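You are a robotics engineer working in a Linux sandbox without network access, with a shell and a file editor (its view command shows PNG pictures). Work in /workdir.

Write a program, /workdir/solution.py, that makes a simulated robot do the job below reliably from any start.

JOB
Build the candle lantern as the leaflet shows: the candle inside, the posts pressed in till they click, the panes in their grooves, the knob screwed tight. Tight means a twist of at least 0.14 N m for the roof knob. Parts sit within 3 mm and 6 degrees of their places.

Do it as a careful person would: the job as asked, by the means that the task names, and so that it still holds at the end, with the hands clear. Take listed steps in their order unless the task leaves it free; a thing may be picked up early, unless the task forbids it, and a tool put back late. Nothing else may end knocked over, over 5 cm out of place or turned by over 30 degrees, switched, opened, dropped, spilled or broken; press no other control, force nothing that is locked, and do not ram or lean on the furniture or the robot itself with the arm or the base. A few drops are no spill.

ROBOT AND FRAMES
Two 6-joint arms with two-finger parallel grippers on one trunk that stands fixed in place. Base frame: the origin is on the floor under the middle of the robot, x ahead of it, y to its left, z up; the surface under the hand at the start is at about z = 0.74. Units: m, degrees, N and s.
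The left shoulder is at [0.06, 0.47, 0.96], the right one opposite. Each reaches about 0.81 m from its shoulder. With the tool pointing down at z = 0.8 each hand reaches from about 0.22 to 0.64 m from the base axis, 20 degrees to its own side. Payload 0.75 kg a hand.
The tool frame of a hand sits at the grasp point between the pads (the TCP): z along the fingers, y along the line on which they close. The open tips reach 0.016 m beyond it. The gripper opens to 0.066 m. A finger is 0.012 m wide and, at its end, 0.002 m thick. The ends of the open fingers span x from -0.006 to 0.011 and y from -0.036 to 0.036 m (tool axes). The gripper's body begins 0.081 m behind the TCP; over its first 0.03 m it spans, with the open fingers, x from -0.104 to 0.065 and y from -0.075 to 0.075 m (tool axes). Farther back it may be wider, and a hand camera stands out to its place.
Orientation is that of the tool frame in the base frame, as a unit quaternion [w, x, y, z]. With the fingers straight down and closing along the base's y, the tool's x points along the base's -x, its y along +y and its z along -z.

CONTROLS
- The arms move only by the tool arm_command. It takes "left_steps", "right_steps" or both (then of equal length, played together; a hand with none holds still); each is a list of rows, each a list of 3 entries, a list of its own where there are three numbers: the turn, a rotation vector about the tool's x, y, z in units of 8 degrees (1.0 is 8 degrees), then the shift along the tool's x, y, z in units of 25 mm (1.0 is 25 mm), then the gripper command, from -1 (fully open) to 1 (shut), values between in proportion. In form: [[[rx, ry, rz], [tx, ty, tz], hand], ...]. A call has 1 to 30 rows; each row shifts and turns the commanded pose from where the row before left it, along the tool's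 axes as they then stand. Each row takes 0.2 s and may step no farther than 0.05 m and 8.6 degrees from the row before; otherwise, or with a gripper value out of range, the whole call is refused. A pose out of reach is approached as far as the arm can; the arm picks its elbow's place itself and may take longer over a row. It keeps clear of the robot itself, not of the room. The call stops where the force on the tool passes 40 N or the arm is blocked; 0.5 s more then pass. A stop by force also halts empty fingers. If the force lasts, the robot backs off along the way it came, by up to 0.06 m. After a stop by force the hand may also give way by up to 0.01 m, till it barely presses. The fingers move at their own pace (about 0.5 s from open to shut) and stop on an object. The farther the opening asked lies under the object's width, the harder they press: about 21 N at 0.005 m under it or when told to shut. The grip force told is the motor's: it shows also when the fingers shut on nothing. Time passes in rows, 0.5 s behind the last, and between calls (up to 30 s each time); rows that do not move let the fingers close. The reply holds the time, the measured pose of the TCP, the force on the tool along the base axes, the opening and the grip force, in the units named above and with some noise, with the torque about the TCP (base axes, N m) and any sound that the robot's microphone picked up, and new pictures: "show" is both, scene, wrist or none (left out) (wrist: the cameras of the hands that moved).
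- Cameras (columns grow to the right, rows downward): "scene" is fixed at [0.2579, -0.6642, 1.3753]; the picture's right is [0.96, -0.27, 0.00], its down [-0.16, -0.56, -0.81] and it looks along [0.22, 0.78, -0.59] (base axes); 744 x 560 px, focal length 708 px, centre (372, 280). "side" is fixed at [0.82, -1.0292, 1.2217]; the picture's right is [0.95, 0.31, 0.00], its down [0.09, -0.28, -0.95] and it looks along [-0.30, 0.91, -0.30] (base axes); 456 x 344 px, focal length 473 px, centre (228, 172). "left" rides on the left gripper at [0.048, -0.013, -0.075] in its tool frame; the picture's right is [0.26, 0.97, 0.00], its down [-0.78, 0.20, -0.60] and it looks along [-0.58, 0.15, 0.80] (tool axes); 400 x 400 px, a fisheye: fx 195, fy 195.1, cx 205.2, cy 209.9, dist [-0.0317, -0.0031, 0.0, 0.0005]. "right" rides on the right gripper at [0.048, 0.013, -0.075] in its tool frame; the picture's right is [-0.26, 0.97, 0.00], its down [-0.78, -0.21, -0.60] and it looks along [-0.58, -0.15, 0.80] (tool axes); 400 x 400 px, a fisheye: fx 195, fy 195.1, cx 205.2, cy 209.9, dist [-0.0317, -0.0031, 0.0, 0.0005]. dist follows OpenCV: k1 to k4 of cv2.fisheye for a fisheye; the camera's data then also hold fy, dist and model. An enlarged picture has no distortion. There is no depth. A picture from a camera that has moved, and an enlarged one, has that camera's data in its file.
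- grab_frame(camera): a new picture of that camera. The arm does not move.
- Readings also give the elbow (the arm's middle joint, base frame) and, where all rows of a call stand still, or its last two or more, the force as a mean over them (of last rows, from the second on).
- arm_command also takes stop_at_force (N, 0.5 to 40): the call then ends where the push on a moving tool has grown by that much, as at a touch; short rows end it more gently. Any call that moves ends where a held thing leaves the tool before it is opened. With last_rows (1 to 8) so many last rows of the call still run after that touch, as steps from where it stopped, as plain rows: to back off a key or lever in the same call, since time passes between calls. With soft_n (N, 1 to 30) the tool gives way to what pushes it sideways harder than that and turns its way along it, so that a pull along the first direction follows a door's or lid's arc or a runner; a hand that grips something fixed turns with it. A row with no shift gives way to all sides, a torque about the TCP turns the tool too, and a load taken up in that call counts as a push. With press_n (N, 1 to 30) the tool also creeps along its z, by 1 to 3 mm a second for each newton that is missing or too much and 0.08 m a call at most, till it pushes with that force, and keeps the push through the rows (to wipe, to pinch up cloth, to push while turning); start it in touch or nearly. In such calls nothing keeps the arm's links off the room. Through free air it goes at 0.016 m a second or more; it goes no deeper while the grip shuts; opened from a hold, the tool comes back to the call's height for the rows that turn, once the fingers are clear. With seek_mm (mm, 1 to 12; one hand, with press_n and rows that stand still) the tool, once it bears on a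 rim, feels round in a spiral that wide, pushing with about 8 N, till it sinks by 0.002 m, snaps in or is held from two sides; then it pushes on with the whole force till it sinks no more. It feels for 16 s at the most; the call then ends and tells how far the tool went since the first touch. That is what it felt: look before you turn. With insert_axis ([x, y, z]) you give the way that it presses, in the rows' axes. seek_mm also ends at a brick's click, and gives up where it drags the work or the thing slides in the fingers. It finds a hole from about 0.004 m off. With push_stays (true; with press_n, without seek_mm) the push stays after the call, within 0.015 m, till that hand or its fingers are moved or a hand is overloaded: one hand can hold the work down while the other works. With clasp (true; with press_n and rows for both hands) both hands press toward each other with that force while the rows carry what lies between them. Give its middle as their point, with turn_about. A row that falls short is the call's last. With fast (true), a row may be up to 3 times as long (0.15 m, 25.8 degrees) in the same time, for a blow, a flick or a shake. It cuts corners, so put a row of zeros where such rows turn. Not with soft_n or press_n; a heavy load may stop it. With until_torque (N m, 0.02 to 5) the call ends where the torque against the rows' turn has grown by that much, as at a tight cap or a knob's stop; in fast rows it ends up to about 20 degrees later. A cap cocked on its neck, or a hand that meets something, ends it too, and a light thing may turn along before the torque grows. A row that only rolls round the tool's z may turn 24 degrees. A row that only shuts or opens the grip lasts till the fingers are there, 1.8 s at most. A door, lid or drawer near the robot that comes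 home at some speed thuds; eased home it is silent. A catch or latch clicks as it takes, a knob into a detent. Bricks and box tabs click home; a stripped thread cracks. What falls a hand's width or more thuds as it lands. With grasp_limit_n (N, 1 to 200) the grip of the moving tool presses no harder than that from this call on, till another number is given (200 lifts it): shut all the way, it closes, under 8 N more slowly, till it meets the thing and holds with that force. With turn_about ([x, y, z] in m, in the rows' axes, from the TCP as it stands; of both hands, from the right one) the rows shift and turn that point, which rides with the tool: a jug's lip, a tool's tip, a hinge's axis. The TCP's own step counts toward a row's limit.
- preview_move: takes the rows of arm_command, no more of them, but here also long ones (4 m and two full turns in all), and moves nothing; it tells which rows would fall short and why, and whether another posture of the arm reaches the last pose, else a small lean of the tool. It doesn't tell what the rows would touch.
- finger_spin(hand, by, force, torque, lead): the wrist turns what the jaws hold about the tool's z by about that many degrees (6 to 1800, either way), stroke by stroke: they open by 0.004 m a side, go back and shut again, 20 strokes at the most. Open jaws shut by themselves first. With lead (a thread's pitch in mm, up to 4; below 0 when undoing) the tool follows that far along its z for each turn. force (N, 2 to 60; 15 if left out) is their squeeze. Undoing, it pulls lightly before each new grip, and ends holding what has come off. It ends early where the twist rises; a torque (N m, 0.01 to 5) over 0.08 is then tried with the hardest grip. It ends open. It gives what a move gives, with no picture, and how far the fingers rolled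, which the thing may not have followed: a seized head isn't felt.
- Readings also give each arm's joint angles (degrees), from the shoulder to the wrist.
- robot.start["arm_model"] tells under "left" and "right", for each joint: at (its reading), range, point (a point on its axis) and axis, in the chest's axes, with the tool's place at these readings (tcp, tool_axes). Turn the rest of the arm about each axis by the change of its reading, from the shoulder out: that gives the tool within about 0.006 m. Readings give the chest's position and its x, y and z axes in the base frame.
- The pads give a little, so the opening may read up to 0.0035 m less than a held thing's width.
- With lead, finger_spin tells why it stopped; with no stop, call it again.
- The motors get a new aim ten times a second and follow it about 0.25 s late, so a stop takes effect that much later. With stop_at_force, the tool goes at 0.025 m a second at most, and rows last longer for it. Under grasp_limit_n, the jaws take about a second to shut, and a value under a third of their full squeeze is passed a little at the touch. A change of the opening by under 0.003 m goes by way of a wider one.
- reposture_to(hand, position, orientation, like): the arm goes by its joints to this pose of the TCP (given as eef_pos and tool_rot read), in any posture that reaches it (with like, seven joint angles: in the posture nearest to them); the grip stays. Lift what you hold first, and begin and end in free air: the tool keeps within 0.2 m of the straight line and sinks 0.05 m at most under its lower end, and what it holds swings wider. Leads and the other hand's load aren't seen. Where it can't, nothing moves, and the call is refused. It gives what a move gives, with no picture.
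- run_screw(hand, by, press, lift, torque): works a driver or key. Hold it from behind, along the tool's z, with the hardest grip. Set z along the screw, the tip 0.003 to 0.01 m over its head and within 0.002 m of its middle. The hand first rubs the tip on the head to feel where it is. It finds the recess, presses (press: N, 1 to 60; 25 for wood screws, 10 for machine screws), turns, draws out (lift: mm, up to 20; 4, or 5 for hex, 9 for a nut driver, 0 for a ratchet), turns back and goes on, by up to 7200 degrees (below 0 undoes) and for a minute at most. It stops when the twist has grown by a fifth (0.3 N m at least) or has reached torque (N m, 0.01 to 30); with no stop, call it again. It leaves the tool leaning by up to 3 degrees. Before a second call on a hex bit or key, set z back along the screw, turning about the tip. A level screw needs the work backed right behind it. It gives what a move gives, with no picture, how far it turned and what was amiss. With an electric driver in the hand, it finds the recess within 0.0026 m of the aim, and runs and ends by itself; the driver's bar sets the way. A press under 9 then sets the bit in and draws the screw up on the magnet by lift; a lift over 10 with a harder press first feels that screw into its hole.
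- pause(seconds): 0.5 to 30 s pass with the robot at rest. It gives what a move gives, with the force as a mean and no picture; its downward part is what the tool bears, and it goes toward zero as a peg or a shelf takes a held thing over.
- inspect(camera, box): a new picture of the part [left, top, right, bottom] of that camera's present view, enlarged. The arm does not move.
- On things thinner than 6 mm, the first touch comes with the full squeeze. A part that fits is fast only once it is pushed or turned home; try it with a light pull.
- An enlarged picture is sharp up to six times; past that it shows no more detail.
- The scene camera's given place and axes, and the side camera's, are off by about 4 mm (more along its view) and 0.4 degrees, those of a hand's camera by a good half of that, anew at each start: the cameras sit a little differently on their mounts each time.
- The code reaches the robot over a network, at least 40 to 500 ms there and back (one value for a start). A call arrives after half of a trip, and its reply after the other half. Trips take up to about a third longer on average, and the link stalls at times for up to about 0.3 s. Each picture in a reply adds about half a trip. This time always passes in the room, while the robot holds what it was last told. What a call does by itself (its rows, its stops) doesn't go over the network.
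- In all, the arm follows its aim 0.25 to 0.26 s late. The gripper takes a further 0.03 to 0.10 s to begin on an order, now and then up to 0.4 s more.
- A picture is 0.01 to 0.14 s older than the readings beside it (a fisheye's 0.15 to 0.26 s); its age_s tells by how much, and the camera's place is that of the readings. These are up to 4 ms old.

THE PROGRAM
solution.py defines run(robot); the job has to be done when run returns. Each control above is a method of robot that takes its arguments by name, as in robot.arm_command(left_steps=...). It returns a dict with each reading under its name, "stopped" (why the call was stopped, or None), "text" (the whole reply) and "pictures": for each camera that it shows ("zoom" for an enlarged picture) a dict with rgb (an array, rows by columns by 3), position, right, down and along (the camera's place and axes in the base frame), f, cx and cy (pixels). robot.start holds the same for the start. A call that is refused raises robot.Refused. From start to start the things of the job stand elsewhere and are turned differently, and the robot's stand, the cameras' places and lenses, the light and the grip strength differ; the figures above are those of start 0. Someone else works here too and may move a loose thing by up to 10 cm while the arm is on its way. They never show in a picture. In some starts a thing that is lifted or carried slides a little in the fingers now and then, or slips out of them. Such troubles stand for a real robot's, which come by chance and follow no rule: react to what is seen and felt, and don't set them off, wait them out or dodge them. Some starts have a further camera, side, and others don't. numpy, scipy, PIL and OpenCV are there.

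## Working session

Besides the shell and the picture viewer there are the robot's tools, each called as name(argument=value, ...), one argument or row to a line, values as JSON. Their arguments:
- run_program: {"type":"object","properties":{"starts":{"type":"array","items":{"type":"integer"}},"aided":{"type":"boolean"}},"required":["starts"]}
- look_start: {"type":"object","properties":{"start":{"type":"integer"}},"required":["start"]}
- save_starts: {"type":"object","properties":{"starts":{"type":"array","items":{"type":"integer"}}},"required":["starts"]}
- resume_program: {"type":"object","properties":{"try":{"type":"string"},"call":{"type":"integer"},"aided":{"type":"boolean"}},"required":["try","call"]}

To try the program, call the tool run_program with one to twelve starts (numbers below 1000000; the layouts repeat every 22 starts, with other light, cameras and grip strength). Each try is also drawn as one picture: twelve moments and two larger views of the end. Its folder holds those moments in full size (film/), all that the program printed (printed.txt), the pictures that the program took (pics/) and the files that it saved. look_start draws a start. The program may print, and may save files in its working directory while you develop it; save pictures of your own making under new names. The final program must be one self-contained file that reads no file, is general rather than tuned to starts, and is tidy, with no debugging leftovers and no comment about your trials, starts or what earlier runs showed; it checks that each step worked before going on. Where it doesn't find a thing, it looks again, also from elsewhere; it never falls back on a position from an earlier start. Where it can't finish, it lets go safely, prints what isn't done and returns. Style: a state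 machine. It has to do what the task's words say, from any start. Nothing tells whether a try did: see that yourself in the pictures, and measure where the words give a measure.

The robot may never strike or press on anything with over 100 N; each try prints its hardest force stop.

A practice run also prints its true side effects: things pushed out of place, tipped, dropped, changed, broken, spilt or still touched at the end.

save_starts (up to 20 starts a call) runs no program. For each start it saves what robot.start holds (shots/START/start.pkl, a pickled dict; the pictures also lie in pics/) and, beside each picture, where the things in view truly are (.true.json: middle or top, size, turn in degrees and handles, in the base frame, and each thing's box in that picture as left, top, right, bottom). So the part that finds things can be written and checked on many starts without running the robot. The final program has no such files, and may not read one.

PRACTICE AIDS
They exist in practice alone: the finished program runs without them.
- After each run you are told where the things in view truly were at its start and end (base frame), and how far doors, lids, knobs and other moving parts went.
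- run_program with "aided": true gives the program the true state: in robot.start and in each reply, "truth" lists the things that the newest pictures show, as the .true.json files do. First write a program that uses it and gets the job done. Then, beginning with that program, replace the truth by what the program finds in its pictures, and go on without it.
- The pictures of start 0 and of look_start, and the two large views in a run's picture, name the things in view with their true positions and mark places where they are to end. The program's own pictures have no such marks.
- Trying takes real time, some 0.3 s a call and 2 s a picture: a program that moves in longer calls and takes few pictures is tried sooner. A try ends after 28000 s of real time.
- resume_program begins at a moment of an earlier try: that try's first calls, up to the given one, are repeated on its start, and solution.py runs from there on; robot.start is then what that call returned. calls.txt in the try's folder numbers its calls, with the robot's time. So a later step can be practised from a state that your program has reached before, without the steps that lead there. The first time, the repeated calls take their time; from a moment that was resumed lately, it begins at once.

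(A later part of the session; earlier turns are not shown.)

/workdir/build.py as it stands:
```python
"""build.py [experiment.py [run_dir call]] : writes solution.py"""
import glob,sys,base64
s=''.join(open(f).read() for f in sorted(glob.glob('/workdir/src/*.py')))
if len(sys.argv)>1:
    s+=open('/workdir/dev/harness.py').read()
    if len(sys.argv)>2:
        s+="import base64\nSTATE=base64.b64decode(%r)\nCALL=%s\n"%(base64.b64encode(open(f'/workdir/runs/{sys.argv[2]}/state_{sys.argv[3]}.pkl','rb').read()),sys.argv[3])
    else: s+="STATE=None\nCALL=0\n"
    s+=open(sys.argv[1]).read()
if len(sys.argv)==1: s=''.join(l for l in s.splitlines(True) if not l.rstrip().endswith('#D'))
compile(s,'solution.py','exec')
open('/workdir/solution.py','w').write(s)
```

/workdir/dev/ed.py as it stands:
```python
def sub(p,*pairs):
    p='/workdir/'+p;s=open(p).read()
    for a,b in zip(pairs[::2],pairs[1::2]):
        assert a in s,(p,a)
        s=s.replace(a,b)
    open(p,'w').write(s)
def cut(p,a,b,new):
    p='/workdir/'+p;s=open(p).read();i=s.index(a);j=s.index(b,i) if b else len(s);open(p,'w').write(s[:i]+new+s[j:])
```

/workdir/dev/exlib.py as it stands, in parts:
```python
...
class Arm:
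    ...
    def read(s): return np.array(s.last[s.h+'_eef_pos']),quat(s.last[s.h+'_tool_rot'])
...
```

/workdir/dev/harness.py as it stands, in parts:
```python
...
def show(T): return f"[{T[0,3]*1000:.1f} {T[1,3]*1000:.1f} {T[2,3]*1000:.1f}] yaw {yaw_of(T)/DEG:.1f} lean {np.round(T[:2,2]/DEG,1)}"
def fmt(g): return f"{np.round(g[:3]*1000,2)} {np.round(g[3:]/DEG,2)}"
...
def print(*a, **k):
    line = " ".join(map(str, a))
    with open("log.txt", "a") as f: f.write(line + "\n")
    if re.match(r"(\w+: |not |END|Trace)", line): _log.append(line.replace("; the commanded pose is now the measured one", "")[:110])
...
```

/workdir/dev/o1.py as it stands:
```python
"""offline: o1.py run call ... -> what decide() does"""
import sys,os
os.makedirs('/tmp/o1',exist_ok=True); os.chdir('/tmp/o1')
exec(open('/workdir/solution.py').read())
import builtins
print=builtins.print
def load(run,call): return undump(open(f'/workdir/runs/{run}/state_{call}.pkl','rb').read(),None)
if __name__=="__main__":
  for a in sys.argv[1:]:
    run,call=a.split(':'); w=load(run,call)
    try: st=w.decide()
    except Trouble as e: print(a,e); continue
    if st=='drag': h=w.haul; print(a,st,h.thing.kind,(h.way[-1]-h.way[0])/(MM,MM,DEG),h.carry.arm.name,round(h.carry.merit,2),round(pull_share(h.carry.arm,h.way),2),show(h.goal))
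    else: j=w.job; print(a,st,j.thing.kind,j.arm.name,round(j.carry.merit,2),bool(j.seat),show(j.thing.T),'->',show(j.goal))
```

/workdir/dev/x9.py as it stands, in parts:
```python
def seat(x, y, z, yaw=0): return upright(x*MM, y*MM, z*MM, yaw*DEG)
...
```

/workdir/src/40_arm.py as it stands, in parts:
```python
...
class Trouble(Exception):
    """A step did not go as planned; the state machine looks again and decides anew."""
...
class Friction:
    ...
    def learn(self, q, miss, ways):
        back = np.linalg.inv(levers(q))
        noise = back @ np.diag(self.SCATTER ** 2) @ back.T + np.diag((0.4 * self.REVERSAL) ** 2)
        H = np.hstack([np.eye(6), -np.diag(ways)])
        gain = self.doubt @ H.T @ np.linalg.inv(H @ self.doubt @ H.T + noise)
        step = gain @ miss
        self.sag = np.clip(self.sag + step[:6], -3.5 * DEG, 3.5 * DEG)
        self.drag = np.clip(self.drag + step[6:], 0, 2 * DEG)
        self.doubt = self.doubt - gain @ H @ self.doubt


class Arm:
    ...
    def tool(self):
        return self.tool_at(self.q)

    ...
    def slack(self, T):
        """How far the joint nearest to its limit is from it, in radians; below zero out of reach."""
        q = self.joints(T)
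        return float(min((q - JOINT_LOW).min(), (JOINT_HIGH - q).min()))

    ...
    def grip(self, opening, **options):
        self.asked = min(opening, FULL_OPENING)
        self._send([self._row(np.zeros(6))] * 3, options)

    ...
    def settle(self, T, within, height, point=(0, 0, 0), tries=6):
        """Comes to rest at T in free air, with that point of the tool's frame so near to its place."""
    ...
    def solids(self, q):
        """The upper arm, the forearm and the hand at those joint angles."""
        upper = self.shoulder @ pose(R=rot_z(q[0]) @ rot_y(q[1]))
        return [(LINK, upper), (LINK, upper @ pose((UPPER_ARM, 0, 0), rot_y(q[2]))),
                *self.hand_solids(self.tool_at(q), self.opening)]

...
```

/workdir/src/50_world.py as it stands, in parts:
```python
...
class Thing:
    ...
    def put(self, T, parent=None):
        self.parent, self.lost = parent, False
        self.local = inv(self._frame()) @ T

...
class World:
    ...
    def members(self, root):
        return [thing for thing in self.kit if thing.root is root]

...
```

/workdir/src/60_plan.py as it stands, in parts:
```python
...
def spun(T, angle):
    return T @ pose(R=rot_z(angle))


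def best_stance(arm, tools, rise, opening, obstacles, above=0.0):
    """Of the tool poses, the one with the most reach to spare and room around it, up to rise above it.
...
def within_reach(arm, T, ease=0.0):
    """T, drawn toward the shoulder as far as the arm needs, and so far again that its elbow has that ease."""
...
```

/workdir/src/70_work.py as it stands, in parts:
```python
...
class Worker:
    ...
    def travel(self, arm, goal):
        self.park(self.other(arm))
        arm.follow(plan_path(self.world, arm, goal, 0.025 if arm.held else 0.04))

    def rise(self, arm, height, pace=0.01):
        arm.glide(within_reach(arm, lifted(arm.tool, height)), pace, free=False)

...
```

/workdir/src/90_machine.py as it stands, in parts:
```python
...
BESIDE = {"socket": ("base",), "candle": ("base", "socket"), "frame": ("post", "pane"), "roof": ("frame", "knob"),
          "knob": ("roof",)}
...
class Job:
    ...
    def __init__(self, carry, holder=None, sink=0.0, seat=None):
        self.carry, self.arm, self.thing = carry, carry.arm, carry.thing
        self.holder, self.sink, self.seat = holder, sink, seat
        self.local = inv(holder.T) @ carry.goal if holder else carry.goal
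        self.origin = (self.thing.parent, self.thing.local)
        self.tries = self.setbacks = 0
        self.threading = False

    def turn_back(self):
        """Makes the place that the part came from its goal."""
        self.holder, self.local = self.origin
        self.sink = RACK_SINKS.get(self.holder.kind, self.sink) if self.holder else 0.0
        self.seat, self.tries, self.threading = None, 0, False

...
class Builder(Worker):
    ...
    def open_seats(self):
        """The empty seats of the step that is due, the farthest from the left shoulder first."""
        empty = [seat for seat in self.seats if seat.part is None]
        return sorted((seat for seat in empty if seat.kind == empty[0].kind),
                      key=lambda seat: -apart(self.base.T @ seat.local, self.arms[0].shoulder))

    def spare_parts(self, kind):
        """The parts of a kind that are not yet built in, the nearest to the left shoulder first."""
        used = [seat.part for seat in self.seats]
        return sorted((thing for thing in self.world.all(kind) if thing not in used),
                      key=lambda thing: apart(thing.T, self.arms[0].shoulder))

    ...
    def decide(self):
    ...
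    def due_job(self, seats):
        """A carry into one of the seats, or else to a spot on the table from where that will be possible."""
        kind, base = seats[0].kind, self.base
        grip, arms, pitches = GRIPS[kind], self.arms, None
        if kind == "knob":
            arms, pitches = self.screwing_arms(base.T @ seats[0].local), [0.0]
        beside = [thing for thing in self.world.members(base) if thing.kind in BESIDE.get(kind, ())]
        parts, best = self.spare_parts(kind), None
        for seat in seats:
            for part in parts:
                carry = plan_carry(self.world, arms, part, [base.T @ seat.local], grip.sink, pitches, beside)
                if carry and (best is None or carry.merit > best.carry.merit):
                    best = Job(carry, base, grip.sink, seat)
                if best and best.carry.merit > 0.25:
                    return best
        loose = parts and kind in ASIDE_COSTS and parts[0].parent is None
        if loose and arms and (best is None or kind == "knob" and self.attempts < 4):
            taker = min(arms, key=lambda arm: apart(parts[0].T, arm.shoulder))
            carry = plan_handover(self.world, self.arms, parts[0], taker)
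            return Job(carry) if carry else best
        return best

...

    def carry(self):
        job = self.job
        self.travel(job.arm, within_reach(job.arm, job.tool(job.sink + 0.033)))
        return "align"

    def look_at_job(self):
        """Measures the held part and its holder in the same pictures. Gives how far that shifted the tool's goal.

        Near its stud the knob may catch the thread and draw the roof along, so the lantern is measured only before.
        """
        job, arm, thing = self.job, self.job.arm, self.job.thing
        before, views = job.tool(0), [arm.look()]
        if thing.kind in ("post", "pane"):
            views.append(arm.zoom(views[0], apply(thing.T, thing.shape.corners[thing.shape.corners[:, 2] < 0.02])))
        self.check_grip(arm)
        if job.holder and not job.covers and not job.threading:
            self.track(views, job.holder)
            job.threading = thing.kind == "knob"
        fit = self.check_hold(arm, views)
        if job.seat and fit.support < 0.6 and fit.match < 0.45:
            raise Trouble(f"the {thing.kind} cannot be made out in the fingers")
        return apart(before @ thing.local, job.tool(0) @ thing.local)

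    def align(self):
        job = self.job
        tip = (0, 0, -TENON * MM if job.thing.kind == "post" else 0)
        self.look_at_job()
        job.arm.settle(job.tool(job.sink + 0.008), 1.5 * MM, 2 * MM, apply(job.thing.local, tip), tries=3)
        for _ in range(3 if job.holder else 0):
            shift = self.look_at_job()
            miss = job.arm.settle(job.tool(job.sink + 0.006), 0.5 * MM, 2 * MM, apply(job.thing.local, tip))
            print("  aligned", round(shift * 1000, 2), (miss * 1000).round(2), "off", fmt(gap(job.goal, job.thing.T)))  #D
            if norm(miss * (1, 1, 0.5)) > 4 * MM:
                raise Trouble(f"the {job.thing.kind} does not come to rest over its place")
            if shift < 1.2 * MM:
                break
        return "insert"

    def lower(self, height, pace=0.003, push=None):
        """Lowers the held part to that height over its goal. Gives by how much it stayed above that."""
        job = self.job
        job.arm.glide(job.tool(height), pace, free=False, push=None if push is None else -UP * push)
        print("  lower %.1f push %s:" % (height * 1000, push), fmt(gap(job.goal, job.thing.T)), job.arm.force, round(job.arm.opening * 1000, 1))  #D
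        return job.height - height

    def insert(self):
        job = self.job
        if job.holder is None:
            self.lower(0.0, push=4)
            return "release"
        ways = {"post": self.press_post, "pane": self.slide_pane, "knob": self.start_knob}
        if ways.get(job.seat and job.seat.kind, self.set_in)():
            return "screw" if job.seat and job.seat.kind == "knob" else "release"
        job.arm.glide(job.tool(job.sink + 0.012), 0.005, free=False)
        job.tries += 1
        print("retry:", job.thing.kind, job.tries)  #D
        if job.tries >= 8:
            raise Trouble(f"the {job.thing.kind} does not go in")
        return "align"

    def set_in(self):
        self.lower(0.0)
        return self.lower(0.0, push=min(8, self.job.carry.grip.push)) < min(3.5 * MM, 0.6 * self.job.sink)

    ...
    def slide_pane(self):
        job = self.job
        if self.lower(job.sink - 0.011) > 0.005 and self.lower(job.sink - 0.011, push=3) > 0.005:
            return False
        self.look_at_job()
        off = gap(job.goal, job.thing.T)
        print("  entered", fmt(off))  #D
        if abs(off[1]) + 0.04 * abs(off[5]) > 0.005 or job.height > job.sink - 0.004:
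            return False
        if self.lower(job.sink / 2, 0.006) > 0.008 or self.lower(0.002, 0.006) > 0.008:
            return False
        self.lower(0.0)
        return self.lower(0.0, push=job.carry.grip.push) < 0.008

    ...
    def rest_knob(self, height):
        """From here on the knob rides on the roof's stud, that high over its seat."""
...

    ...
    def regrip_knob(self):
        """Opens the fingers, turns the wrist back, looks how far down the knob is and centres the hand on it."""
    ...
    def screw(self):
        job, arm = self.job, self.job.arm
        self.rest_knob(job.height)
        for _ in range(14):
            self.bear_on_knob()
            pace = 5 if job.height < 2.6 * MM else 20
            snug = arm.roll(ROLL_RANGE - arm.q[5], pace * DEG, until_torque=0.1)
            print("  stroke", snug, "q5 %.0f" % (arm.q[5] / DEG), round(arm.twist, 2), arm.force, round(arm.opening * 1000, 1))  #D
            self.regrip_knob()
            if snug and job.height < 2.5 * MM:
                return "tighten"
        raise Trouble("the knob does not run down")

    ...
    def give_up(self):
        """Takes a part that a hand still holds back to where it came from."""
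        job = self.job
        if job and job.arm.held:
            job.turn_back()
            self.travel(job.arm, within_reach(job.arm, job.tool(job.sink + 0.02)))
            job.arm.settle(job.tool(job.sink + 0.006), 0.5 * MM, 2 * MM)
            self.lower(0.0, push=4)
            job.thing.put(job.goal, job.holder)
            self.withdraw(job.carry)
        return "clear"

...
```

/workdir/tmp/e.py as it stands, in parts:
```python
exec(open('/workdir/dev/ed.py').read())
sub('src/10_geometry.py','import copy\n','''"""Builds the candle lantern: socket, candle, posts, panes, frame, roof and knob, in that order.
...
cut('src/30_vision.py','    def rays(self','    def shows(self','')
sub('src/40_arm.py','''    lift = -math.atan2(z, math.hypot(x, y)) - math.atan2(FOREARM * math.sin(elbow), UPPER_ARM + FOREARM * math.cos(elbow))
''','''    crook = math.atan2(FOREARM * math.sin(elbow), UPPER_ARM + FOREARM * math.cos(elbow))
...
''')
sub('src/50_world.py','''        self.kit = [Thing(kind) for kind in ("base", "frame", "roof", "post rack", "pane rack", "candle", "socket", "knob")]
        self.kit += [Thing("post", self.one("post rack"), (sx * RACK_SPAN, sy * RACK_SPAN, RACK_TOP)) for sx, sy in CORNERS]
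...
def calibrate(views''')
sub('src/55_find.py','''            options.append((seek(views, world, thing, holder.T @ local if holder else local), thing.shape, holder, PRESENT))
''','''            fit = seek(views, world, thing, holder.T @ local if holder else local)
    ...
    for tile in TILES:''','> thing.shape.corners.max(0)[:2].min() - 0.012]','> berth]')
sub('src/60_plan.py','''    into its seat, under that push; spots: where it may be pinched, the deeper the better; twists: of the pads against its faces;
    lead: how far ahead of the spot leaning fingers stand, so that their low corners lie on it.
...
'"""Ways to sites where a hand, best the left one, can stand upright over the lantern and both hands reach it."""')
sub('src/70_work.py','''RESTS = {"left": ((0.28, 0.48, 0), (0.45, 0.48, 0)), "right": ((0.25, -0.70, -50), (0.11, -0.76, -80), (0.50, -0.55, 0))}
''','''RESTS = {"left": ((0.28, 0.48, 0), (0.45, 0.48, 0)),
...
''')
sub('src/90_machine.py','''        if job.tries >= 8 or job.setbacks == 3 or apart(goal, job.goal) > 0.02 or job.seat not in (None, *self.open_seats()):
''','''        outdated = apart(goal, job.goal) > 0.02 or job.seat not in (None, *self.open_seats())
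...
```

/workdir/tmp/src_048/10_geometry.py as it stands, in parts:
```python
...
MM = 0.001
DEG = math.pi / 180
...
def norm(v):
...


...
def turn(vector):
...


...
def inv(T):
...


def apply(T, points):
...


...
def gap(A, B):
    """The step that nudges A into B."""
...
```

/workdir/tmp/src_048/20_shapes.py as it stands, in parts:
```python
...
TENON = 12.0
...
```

```bash
cd /workdir; python3 - <<'E'
import glob,re,numpy as np
for f in sorted(glob.glob('runs/04[368]_start*/log.txt')):
    s=[np.array(re.findall(r'\[([^\]]*)\]',l)[2].split(),float) for l in open(f) if l.strip().startswith('settle')]
    s=np.abs(s);print(f.split('/')[1],len(s),s.max(0).round(1))
E
```

```text
043_start108 98 [0.3 2.9 3.  0.6 1.6 1. ]
043_start109 61 [0.5 1.4 0.5 0.5 0.6 0.7]
043_start86 111 [0.2 2.7 2.4 0.5 1.5 0.4]
043_start87 56 [0.3 1.8 0.8 0.5 0.7 0.8]
043_start90 67 [0.5 2.6 1.5 0.7 0.8 0.9]
043_start92 50 [0.3 1.5 0.6 0.5 0.6 0.7]
046_start110 95 [1.2 1.8 1.  0.6 0.7 0.5]
046_start111 86 [0.4 2.4 1.9 0.9 1.4 0.8]
046_start113 77 [0.3 1.2 1.1 0.3 0.5 0.6]
046_start115 105 [0.3 1.8 1.2 0.7 1.  0.6]
046_start116 71 [0.2 2.3 1.6 0.5 0.9 0.8]
046_start117 107 [1.1 2.6 2.3 0.5 1.4 0.7]
046_start118 64 [0.3 2.3 2.5 0.5 1.2 0.7]
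046_start119 104 [0.4 2.2 1.9 0.6 1.1 0.7]
046_start120 90 [0.4 2.3 2.7 0.4 1.  0.9]
046_start121 75 [0.2 2.2 1.  0.6 0.4 0.6]
046_start122 57 [0.4 2.4 2.3 0.6 1.3 0.6]
046_start131 72 [0.3 1.6 0.9 0.7 0.6 0.8]
048_start220 99 [0.9 1.6 2.  0.6 0.8 0.5]
048_start222 74 [0.5 1.5 0.7 1.2 1.2 1. ]
048_start224 61 [0.3 1.5 0.9 0.6 0.3 0.6]
048_start233 132 [  2.   81.8 172.    2.7  76.5   6.7]
048_start234 95 [0.3 3.  3.4 0.8 1.8 1.2]
048_start235 79 [0.2 1.2 2.2 0.6 0.7 0.6]
048_start236 111 [0.3 2.6 1.8 0.6 1.1 0.6]
048_start237 64 [0.4 1.8 1.2 0.4 0.6 0.7]
048_start238 78 [0.2 2.5 2.2 0.6 1.3 0.5]
048_start239 120 [0.3 2.2 1.3 0.8 0.6 0.9]
048_start240 81 [0.5 2.2 1.1 1.3 0.9 1. ]
048_start241 62 [0.3 1.8 0.6 0.4 0.5 0.4]
```

```bash
cd /workdir; python3 - <<'E'
exec(open('/workdir/dev/ed.py').read())
A,W,F,P,K,M=('src/40_arm.py','src/50_world.py','src/55_find.py','src/60_plan.py','src/70_work.py','src/90_machine.py')
sub(A,"-3.5 * DEG, 3.5 * DEG)","-5 * DEG, 5 * DEG)")
sub(M,"""        self.tries = self.setbacks = 0
""","""        self.tries = self.setbacks = self.slides = 0
""")
sub(M,'''    def spare_parts(self, kind):''','''    def beside(self, kind):
        """The parts of the lantern that the fingers may come near when they set in a part of that kind."""
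        return [thing for thing in self.world.members(self.base) if thing.kind in BESIDE.get(kind, ())]

    def spare_parts(self, kind):''')
sub(M,"""        beside = [thing for thing in self.world.members(base) if thing.kind in BESIDE.get(kind, ())]
        parts, best = self.spare_parts(kind), None
""","""        parts, beside, best = self.spare_parts(kind), self.beside(kind), None
""")
cut(M,"    def carry(self):","    def look_at_job(",'''    def carry(self):
        job = self.job
        self.retarget()
        self.travel(job.arm, within_reach(job.arm, job.tool(job.sink + 0.033)))
        return "align"

    def easiest(self, goals, least):
        """Of the goals, each a seat or None and a pose in the holder, the one that suits the present hold best."""
        job = self.job
        frame = job.holder.T if job.holder else np.eye(4)
        obstacles = self.world.solids([job.thing, *self.beside(job.thing.kind)])
        best = best_stance(job.arm, [frame @ local @ inv(job.thing.local) for _, local in goals], job.sink + 0.02,
                           job.carry.grip.opening, obstacles, least)
        print("  easiest", len(goals), best)  #D
        return best and goals[best[1]]

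    def retarget(self):
        """Where the part has slid so that the hand no longer gets it to its goal, chooses another. True if so.

        That is the same goal turned, another open seat, or else the place that the part came from.
        """
        job, turns = self.job, self.job.carry.grip.turns
        fresh, job.slides = len(job.arm.holds) - 1 > job.slides, len(job.arm.holds) - 1
        if not fresh or job.thing.shape.tilt or job.thing.kind == "knob" or self.easiest([(job.seat, job.local)], 0.2):
            return False
        seats = self.open_seats() if job.seat else []
        choice = self.easiest([(seat, spun(seat.local, angle)) for seat in seats for angle in turns], 0.1)
        if not choice:
            if job.seat:
                job.turn_back()
            choice = self.easiest([(None, spun(job.local, angle)) for angle in turns], 0.0)
        job.seat, job.local = choice or (None, job.local)
        return True

''')
cut(M,"    def align(self):","    def lower(",'''    def hover(self, height, within, tries):
        """Brings the held part's lower end to rest that high over the mouth of its place. Gives the miss."""
        job = self.job
        end = apply(job.thing.local, (0, 0, -TENON * MM if job.thing.kind == "post" else 0))
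        if job.height < job.sink + height - 3 * MM:
            self.rise(job.arm, job.sink + height - job.height, 0.005)
        return job.arm.settle(job.tool(job.sink + height), within, 2 * MM, end, tries)

    def align(self):
        """Looks and corrects in turn. Large corrections are made higher up, clear of the posts' pins."""
        job = self.job
        for look in range(5 if job.holder else 1):
            shift = self.look_at_job()
            if self.retarget():
                return "carry"
            if look == 0 or look < 3 and shift > 2.5 * MM:
                self.hover(0.012, 1.5 * MM, 3)
                continue
            miss = self.hover(0.006, 0.5 * MM, 6)
            print("  aligned", round(shift * 1000, 2), (miss * 1000).round(2), "off", fmt(gap(job.goal, job.thing.T)))  #D
            if norm(miss * (1, 1, 0.5)) > 4 * MM:
                raise Trouble(f"the {job.thing.kind} does not come to rest over its place")
            if shift < 1.2 * MM:
                break
        return "insert"

''')
sub(M,'''    def insert(self):
        job = self.job
        if job.holder is None:
            self.lower(0.0, push=4)
''','''    def touch_down(self, push):
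        """Pushes the part onto its goal and gives its height over it. One that has slid is lowered till it stops."""
        job = self.job
        self.lower(0.0, push=push)
        for depth in np.arange(0.005, 0.026, 0.005) if job.slides else ():
            before = job.height
            self.lower(-depth, push=push)
            if before - job.height < 2 * MM:
                break
        return job.height

    def insert(self):
        job = self.job
        if job.holder is None:
            self.touch_down(4)
''')
sub(M,"return self.lower(0.0, push=min(8, self.job.carry.grip.push)) <","return self.touch_down(min(8, self.job.carry.grip.push)) <")
sub(M,"return self.lower(0.0, push=job.carry.grip.push) < 0.008","return self.touch_down(job.carry.grip.push) < 0.008")
sub(M,"""            self.lower(0.0, push=4)
            job.thing.put(job.goal, job.holder)""","""            self.touch_down(4)
            job.thing.put(job.goal, job.holder)""")
sub(M,"""            job.arm.settle(job.tool(job.sink + 0.006), 0.5 * MM, 2 * MM)
""","""            self.hover(0.006, 0.5 * MM, 6)
""")
sub(M,"""        self.rest_knob(job.height)
        for _ in range(14):
""","""        self.rest_knob(job.height)
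        if norm(arm.tool[:2, 2]) > 5 * DEG:
            self.regrip_knob()
        for _ in range(14):
""")
E
grep -n "def regrip_knob" -A22 src/90_machine.py; cat dev/harness.py
```

```text
473:    def regrip_knob(self):
474-        """Opens the fingers, turns the wrist back, looks how far down the knob is and centres the hand on it."""
475-        job, arm, knob = self.job, self.job.arm, self.job.thing
476-        arm.relax()
477-        arm.grip(job.carry.grip.opening)
478-        arm.roll(-ROLL_RANGE - arm.q[5], 23 * DEG, rests=1)
479-        view = arm.look()
480-        self.track([view], job.holder, without=knob)
481-        fit = refine([view], alone(knob), lifted(job.goal, job.height), ON_STUD, self.world.solids([knob]))
482-        print("  knob", round(fit.support, 2), round(fit.match, 2), fit.count, fmt(gap(job.goal, fit.T)))  #D
483-        if fit.support < 0.5:
484-            raise Trouble("the knob is not on its stud")
485-        self.rest_knob(fit.T[2, 3] - job.goal[2, 3])
486-        goal = knob.T @ job.carry.grip.tool(0.0, np.eye(4))
487-        miss = arm.settle(spun(goal, arm.q[5] - arm.joints(goal)[5]), 0.8 * MM, 1.5 * MM, tries=3)
488-        print("  centred", (miss * 1000).round(1))  #D
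489-        if norm(miss) > 8 * MM:
490-            raise Trouble("the hand does not get back onto the knob")
491-
492-    def screw(self):
493-        job, arm = self.job, self.job.arm
494-        self.rest_knob(job.height)
495-        if norm(arm.tool[:2, 2]) > 5 * DEG:


# ================================================================ DEV
import pickle, time, os, traceback
np.set_printoptions(precision=4, suppress=True, linewidth=200)
class Counting:
    def __init__(s, r): s._r = r; s.start = r.start; s.n = 0; s.last = r.start; s.truth = {}; s.note(r.start)
    def note(s, out):
        if out.get("truth"): s.truth = out["truth"]
    def __getattr__(s, k):
        if k.startswith("_"): raise AttributeError(k)
        f = getattr(s._r, k)
        if k == "Refused": return f
        def g(**a):
            out = f(**a); s.n += 1; s.note(out)
            if "t" in out: s.last = out
            txt = out.get("text", "")
            extra = [l for l in txt.split("\n") if l and not l.startswith(("t:", "left_", "right_", "left joints", "right joints", "stops so far", "chest", "truth", "It is shown", "Shown", "Picture")) and k not in ("grab_frame", "inspect")]
            if extra: print("   #%d %s: %s" % (s.n, k, " | ".join(extra)[:400]))
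            return out
        return g
NAMES = {'lantern base':'base','candle socket':'socket','red pillar candle':'candle','amber glass pane':'pane','top frame':'frame','lantern roof':'roof','lantern post':'post','roof knob':'knob','post rack':'post rack','pane rack':'pane rack'}
def things_of(t): return t["things"] if isinstance(t, dict) else t
def say_truth(rob, kind):
    rob.grab_frame(camera="scene")
    for t in things_of(rob.truth):
        if NAMES.get(t["name"]) in kind: print("   TRUE", t["name"], t["centre"], t["yaw"], "tilt", t["tilt"], t["foot_top_z"])
def show(T): return f"[{T[0,3]*1000:.1f} {T[1,3]*1000:.1f} {T[2,3]*1000:.1f}] yaw {yaw_of(T)/DEG:.1f} lean {np.round(T[:2,2]/DEG,1)}"
def fmt(g): return f"{np.round(g[:3]*1000,2)} {np.round(g[3:]/DEG,2)}"
_pic = [0]
def overlay(view, items, tag, others=()):
    sc = 2 if view.width <= 400 else 1.2
    im = cv2.resize(view.rgb[:, :, ::-1], None, fx=sc, fy=sc, interpolation=cv2.INTER_CUBIC)
    for k, (g, T) in enumerate(items):
        for p in Outline(view, g, T, others).pixels:
            cv2.circle(im, tuple(np.rint(((p+.5)*sc-.5)*16).astype(int)), 14, [(255,255,0),(0,255,0),(255,0,255)][k%3], -1, cv2.LINE_AA, 4)
    _pic[0] += 1; cv2.putText(im, f"{_pic[0]} {tag}", (5, 22), 0, .7, (255, 255, 255), 2); cv2.imwrite(f"v{_pic[0]:03d}.jpg", im)
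def snap(w, point, tag, r=0.05):
    v = w.scene.look(); z = w.scene.zoom(v, np.array(point) + np.array([[r,r,r],[-r,-r,-r],[r,-r,0],[-r,r,0]]))
    overlay(z, [], tag)
def all_shapes(): return {**SHAPES, **{(k, i): s for k in TOPPLED for i, s in enumerate(TOPPLED[k])}}
def dump(w, tag):
    objs = [w] + w.arms + [w.scene]; rob = w.robot
    for o in objs: o.robot = None
    class P(pickle.Pickler):
        def persistent_id(s, o):
            if isinstance(o, Shape): return ("shape", next(k for k, v in all_shapes().items() if v is o))
            if isinstance(o, type) and globals().get(o.__name__) is o and o.__module__ == Shape.__module__: return ("class", o.__name__)
    with open(f"state_{rob.n}.pkl", "wb") as f: P(f).dump(w)
    for o in objs: o.robot = rob
    print(f"== state {rob.n} {tag} t={rob.last.get('t')} cpu={time.process_time():.0f}")
def undump(data, rob):
    import io
    class U(pickle.Unpickler):
        def persistent_load(s, pid): return all_shapes()[pid[1]] if pid[0] == "shape" else globals()[pid[1]]
    w = U(io.BytesIO(data)).load()
    for o in [w] + w.arms + [w.scene]: o.robot = rob
    for t in w.world.kit: t.__dict__.setdefault("unsure", False)
    return w

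def dev_others(w, view, thing):
    out = []
    for o in w.world.roots():
        if o is not thing.root:
            g, others = w.world.group(o); f = refine([view], g, o.T, ON_TABLE, others)
            if f.count: out.append(f"{o.kind} {f.support:.2f}/{f.match:.2f}/{f.count}/{apart(f.T, o.T)*1000:.0f}")
    print("  others", ", ".join(out))
def truth_list(rob): return [(NAMES[t["name"]], t) for t in things_of(rob.truth) if t["name"] in NAMES] if rob.truth else []
def dev_state(w, state):
    rob = w.robot
    if state in ("decide", "recover"): dump(w, state)
    else: print(f"-- {state} #{rob.n} t={rob.last.get('t')}")
    if state in ("decide", "recover", "report") and rob.truth and w.world.things:
        rob.grab_frame(camera="scene"); L = truth_list(rob); bad = []
        for t in w.world.things:
            c = [u for n, u in L if n == t.kind]
            if not c: continue
            mid = apply(t.T, t.shape.middle); u = min(c, key=lambda u: norm(np.array(u["centre"]) - mid))
            dz = u["foot_top_z"][0] + (0.012 if t.kind == "post" else 0) - t.T[2, 3]; d = norm(np.array(u["centre"][:2]) - mid[:2])
            if d > 0.013 or abs(dz) > 0.0014 or u["tilt"] > 3: bad.append(f"{t.kind} d={d*1000:.0f} dz={dz*1000:.0f} tilt={u['tilt']} at {u['centre']}")
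        if bad: print("  !!TRUTH", "; ".join(bad))
def dev_snap(w, view): overlay(view, [], "recover #%d" % w.robot.n)
import builtins, sys
_log = []
def print(*a, **k):
    line = " ".join(map(str, a))
    with open("log.txt", "a") as f: f.write(line + "\n")
    if re.match(r"(\w+: |not |END|Trace)", line): _log.append(line.replace("; the commanded pose is now the measured one", "")[:110])
import re
def run(robot):
    rob = Counting(robot)
    try:
        if STATE: rob.n = CALL; w = undump(STATE, rob); w.work(RESUME(w))
        else: w = Builder(rob); w.work()
    except Exception: print(traceback.format_exc()); _log.append(traceback.format_exc()[-300:])
    else: print("END filled", sum(s.part is not None for s in w.seats), "calls", rob.n, "t", rob.last.get("t"), "cpu %.0f" % time.process_time())
    builtins.print("\n".join(_log[-5:]))
def RESUME(w): return "decide"
```

```bash
cd /workdir; python3 - <<'E'
exec(open('/workdir/dev/ed.py').read())
sub('dev/harness.py','''    return w

def dev_others''','''    w.world.__dict__.setdefault("clutter", np.zeros((0, 2)))
    if w.job: w.job.__dict__.setdefault("slides", 0)
    return w

def dev_others''')
E
python3 build.py dev/y2.py; cat > dev/o3.py <<'E'
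exec(open('/workdir/dev/o1.py').read().split('if __name__')[0])
for run,call in (('048_start233',419),('048_start233',507)):
    w=load(run,call);j=w.job;print(call,len(j.arm.holds),show(j.goal),show(j.tool(0)))
    print(w.retarget(),j.seat and w.seats.index(j.seat),j.holder.kind,show(j.goal),show(j.tool(0)),j.arm.slack(j.tool(.11))/DEG)
w=load('048_start241',61)
w.world.clutter=np.array([(x,y) for x in np.arange(.41,.63,.01) for y in np.arange(-.34,-.265,.01)])
for k in range(7):
    st=w.decide()
    if st=='drag': h=w.haul; print(st,h.thing.kind,(h.way[-1]-h.way[0])/(MM,MM,DEG),h.carry.arm.name,round(h.carry.merit,2),show(h.goal));h.thing.put(h.goal)
    else:
        j=w.job; print(st,j.thing.kind,j.arm.name,round(j.carry.merit,2),bool(j.seat),show(j.thing.T),'->',show(j.goal));j.thing.put(j.goal,j.holder)
        if j.seat: j.seat.part=j.thing
E
python3 dev/o3.py
```

```text
419 6 [398.0 29.9 764.0] yaw -172.4 lean [0. 0.] [429.7 31.6 836.1] yaw 10.1 lean [-23.5  -3.4]
  easiest 1 None
  easiest 8 None
  easiest 2 (np.float64(0.7427244141904257), 1)
True None pane rack [435.2 260.5 746.0] yaw -86.0 lean [0. 0.] [434.8 291.3 818.1] yaw 96.5 lean [  1.9 -23.6] 44.48375398792301
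507 4 [398.4 30.1 764.0] yaw -172.3 lean [0. 0.] [413.1 29.4 854.6] yaw 22.4 lean [-3.8 -1. ]
  easiest 1 None
  easiest 8 (np.float64(0.8191732858292862), 5)
True 9 base [348.9 67.9 764.0] yaw 97.7 lean [0. 0.] [349.5 52.1 854.6] yaw -67.6 lean [-1.   3.8] 28.55829512366736
fetch frame right 0.99 False [450.6 -113.5 740.0] yaw 81.5 lean [0. 0.] -> [359.0 -165.0 740.0] yaw 81.5 lean [0. 0.]
fetch candle left 1.0 False [327.1 41.1 740.0] yaw -14.8 lean [0. 0.] -> [323.7 139.7 740.0] yaw -14.8 lean [0. 0.]
drag base [-279.427   105.3266   15.    ] right 0.37 [350.0 20.0 740.0] yaw 91.1 lean [0. 0.]
fetch socket left 0.99 True [418.9 131.3 740.0] yaw -59.5 lean [0. 0.] -> [350.0 20.0 760.0] yaw -28.9 lean [0. 0.]
fetch candle left 1.0 True [323.7 139.7 740.0] yaw -14.8 lean [0. 0.] -> [350.0 20.0 763.0] yaw -8.9 lean [0. 0.]
fetch post left 0.84 True [396.6 313.8 760.0] yaw 64.3 lean [0. 0.] -> [394.8 -23.2 764.0] yaw 1.1 lean [0. 0.]
fetch post left 0.99 True [370.5 259.7 760.0] yaw 64.3 lean [0. 0.] -> [306.8 -24.8 764.0] yaw 1.1 lean [0. 0.]
```

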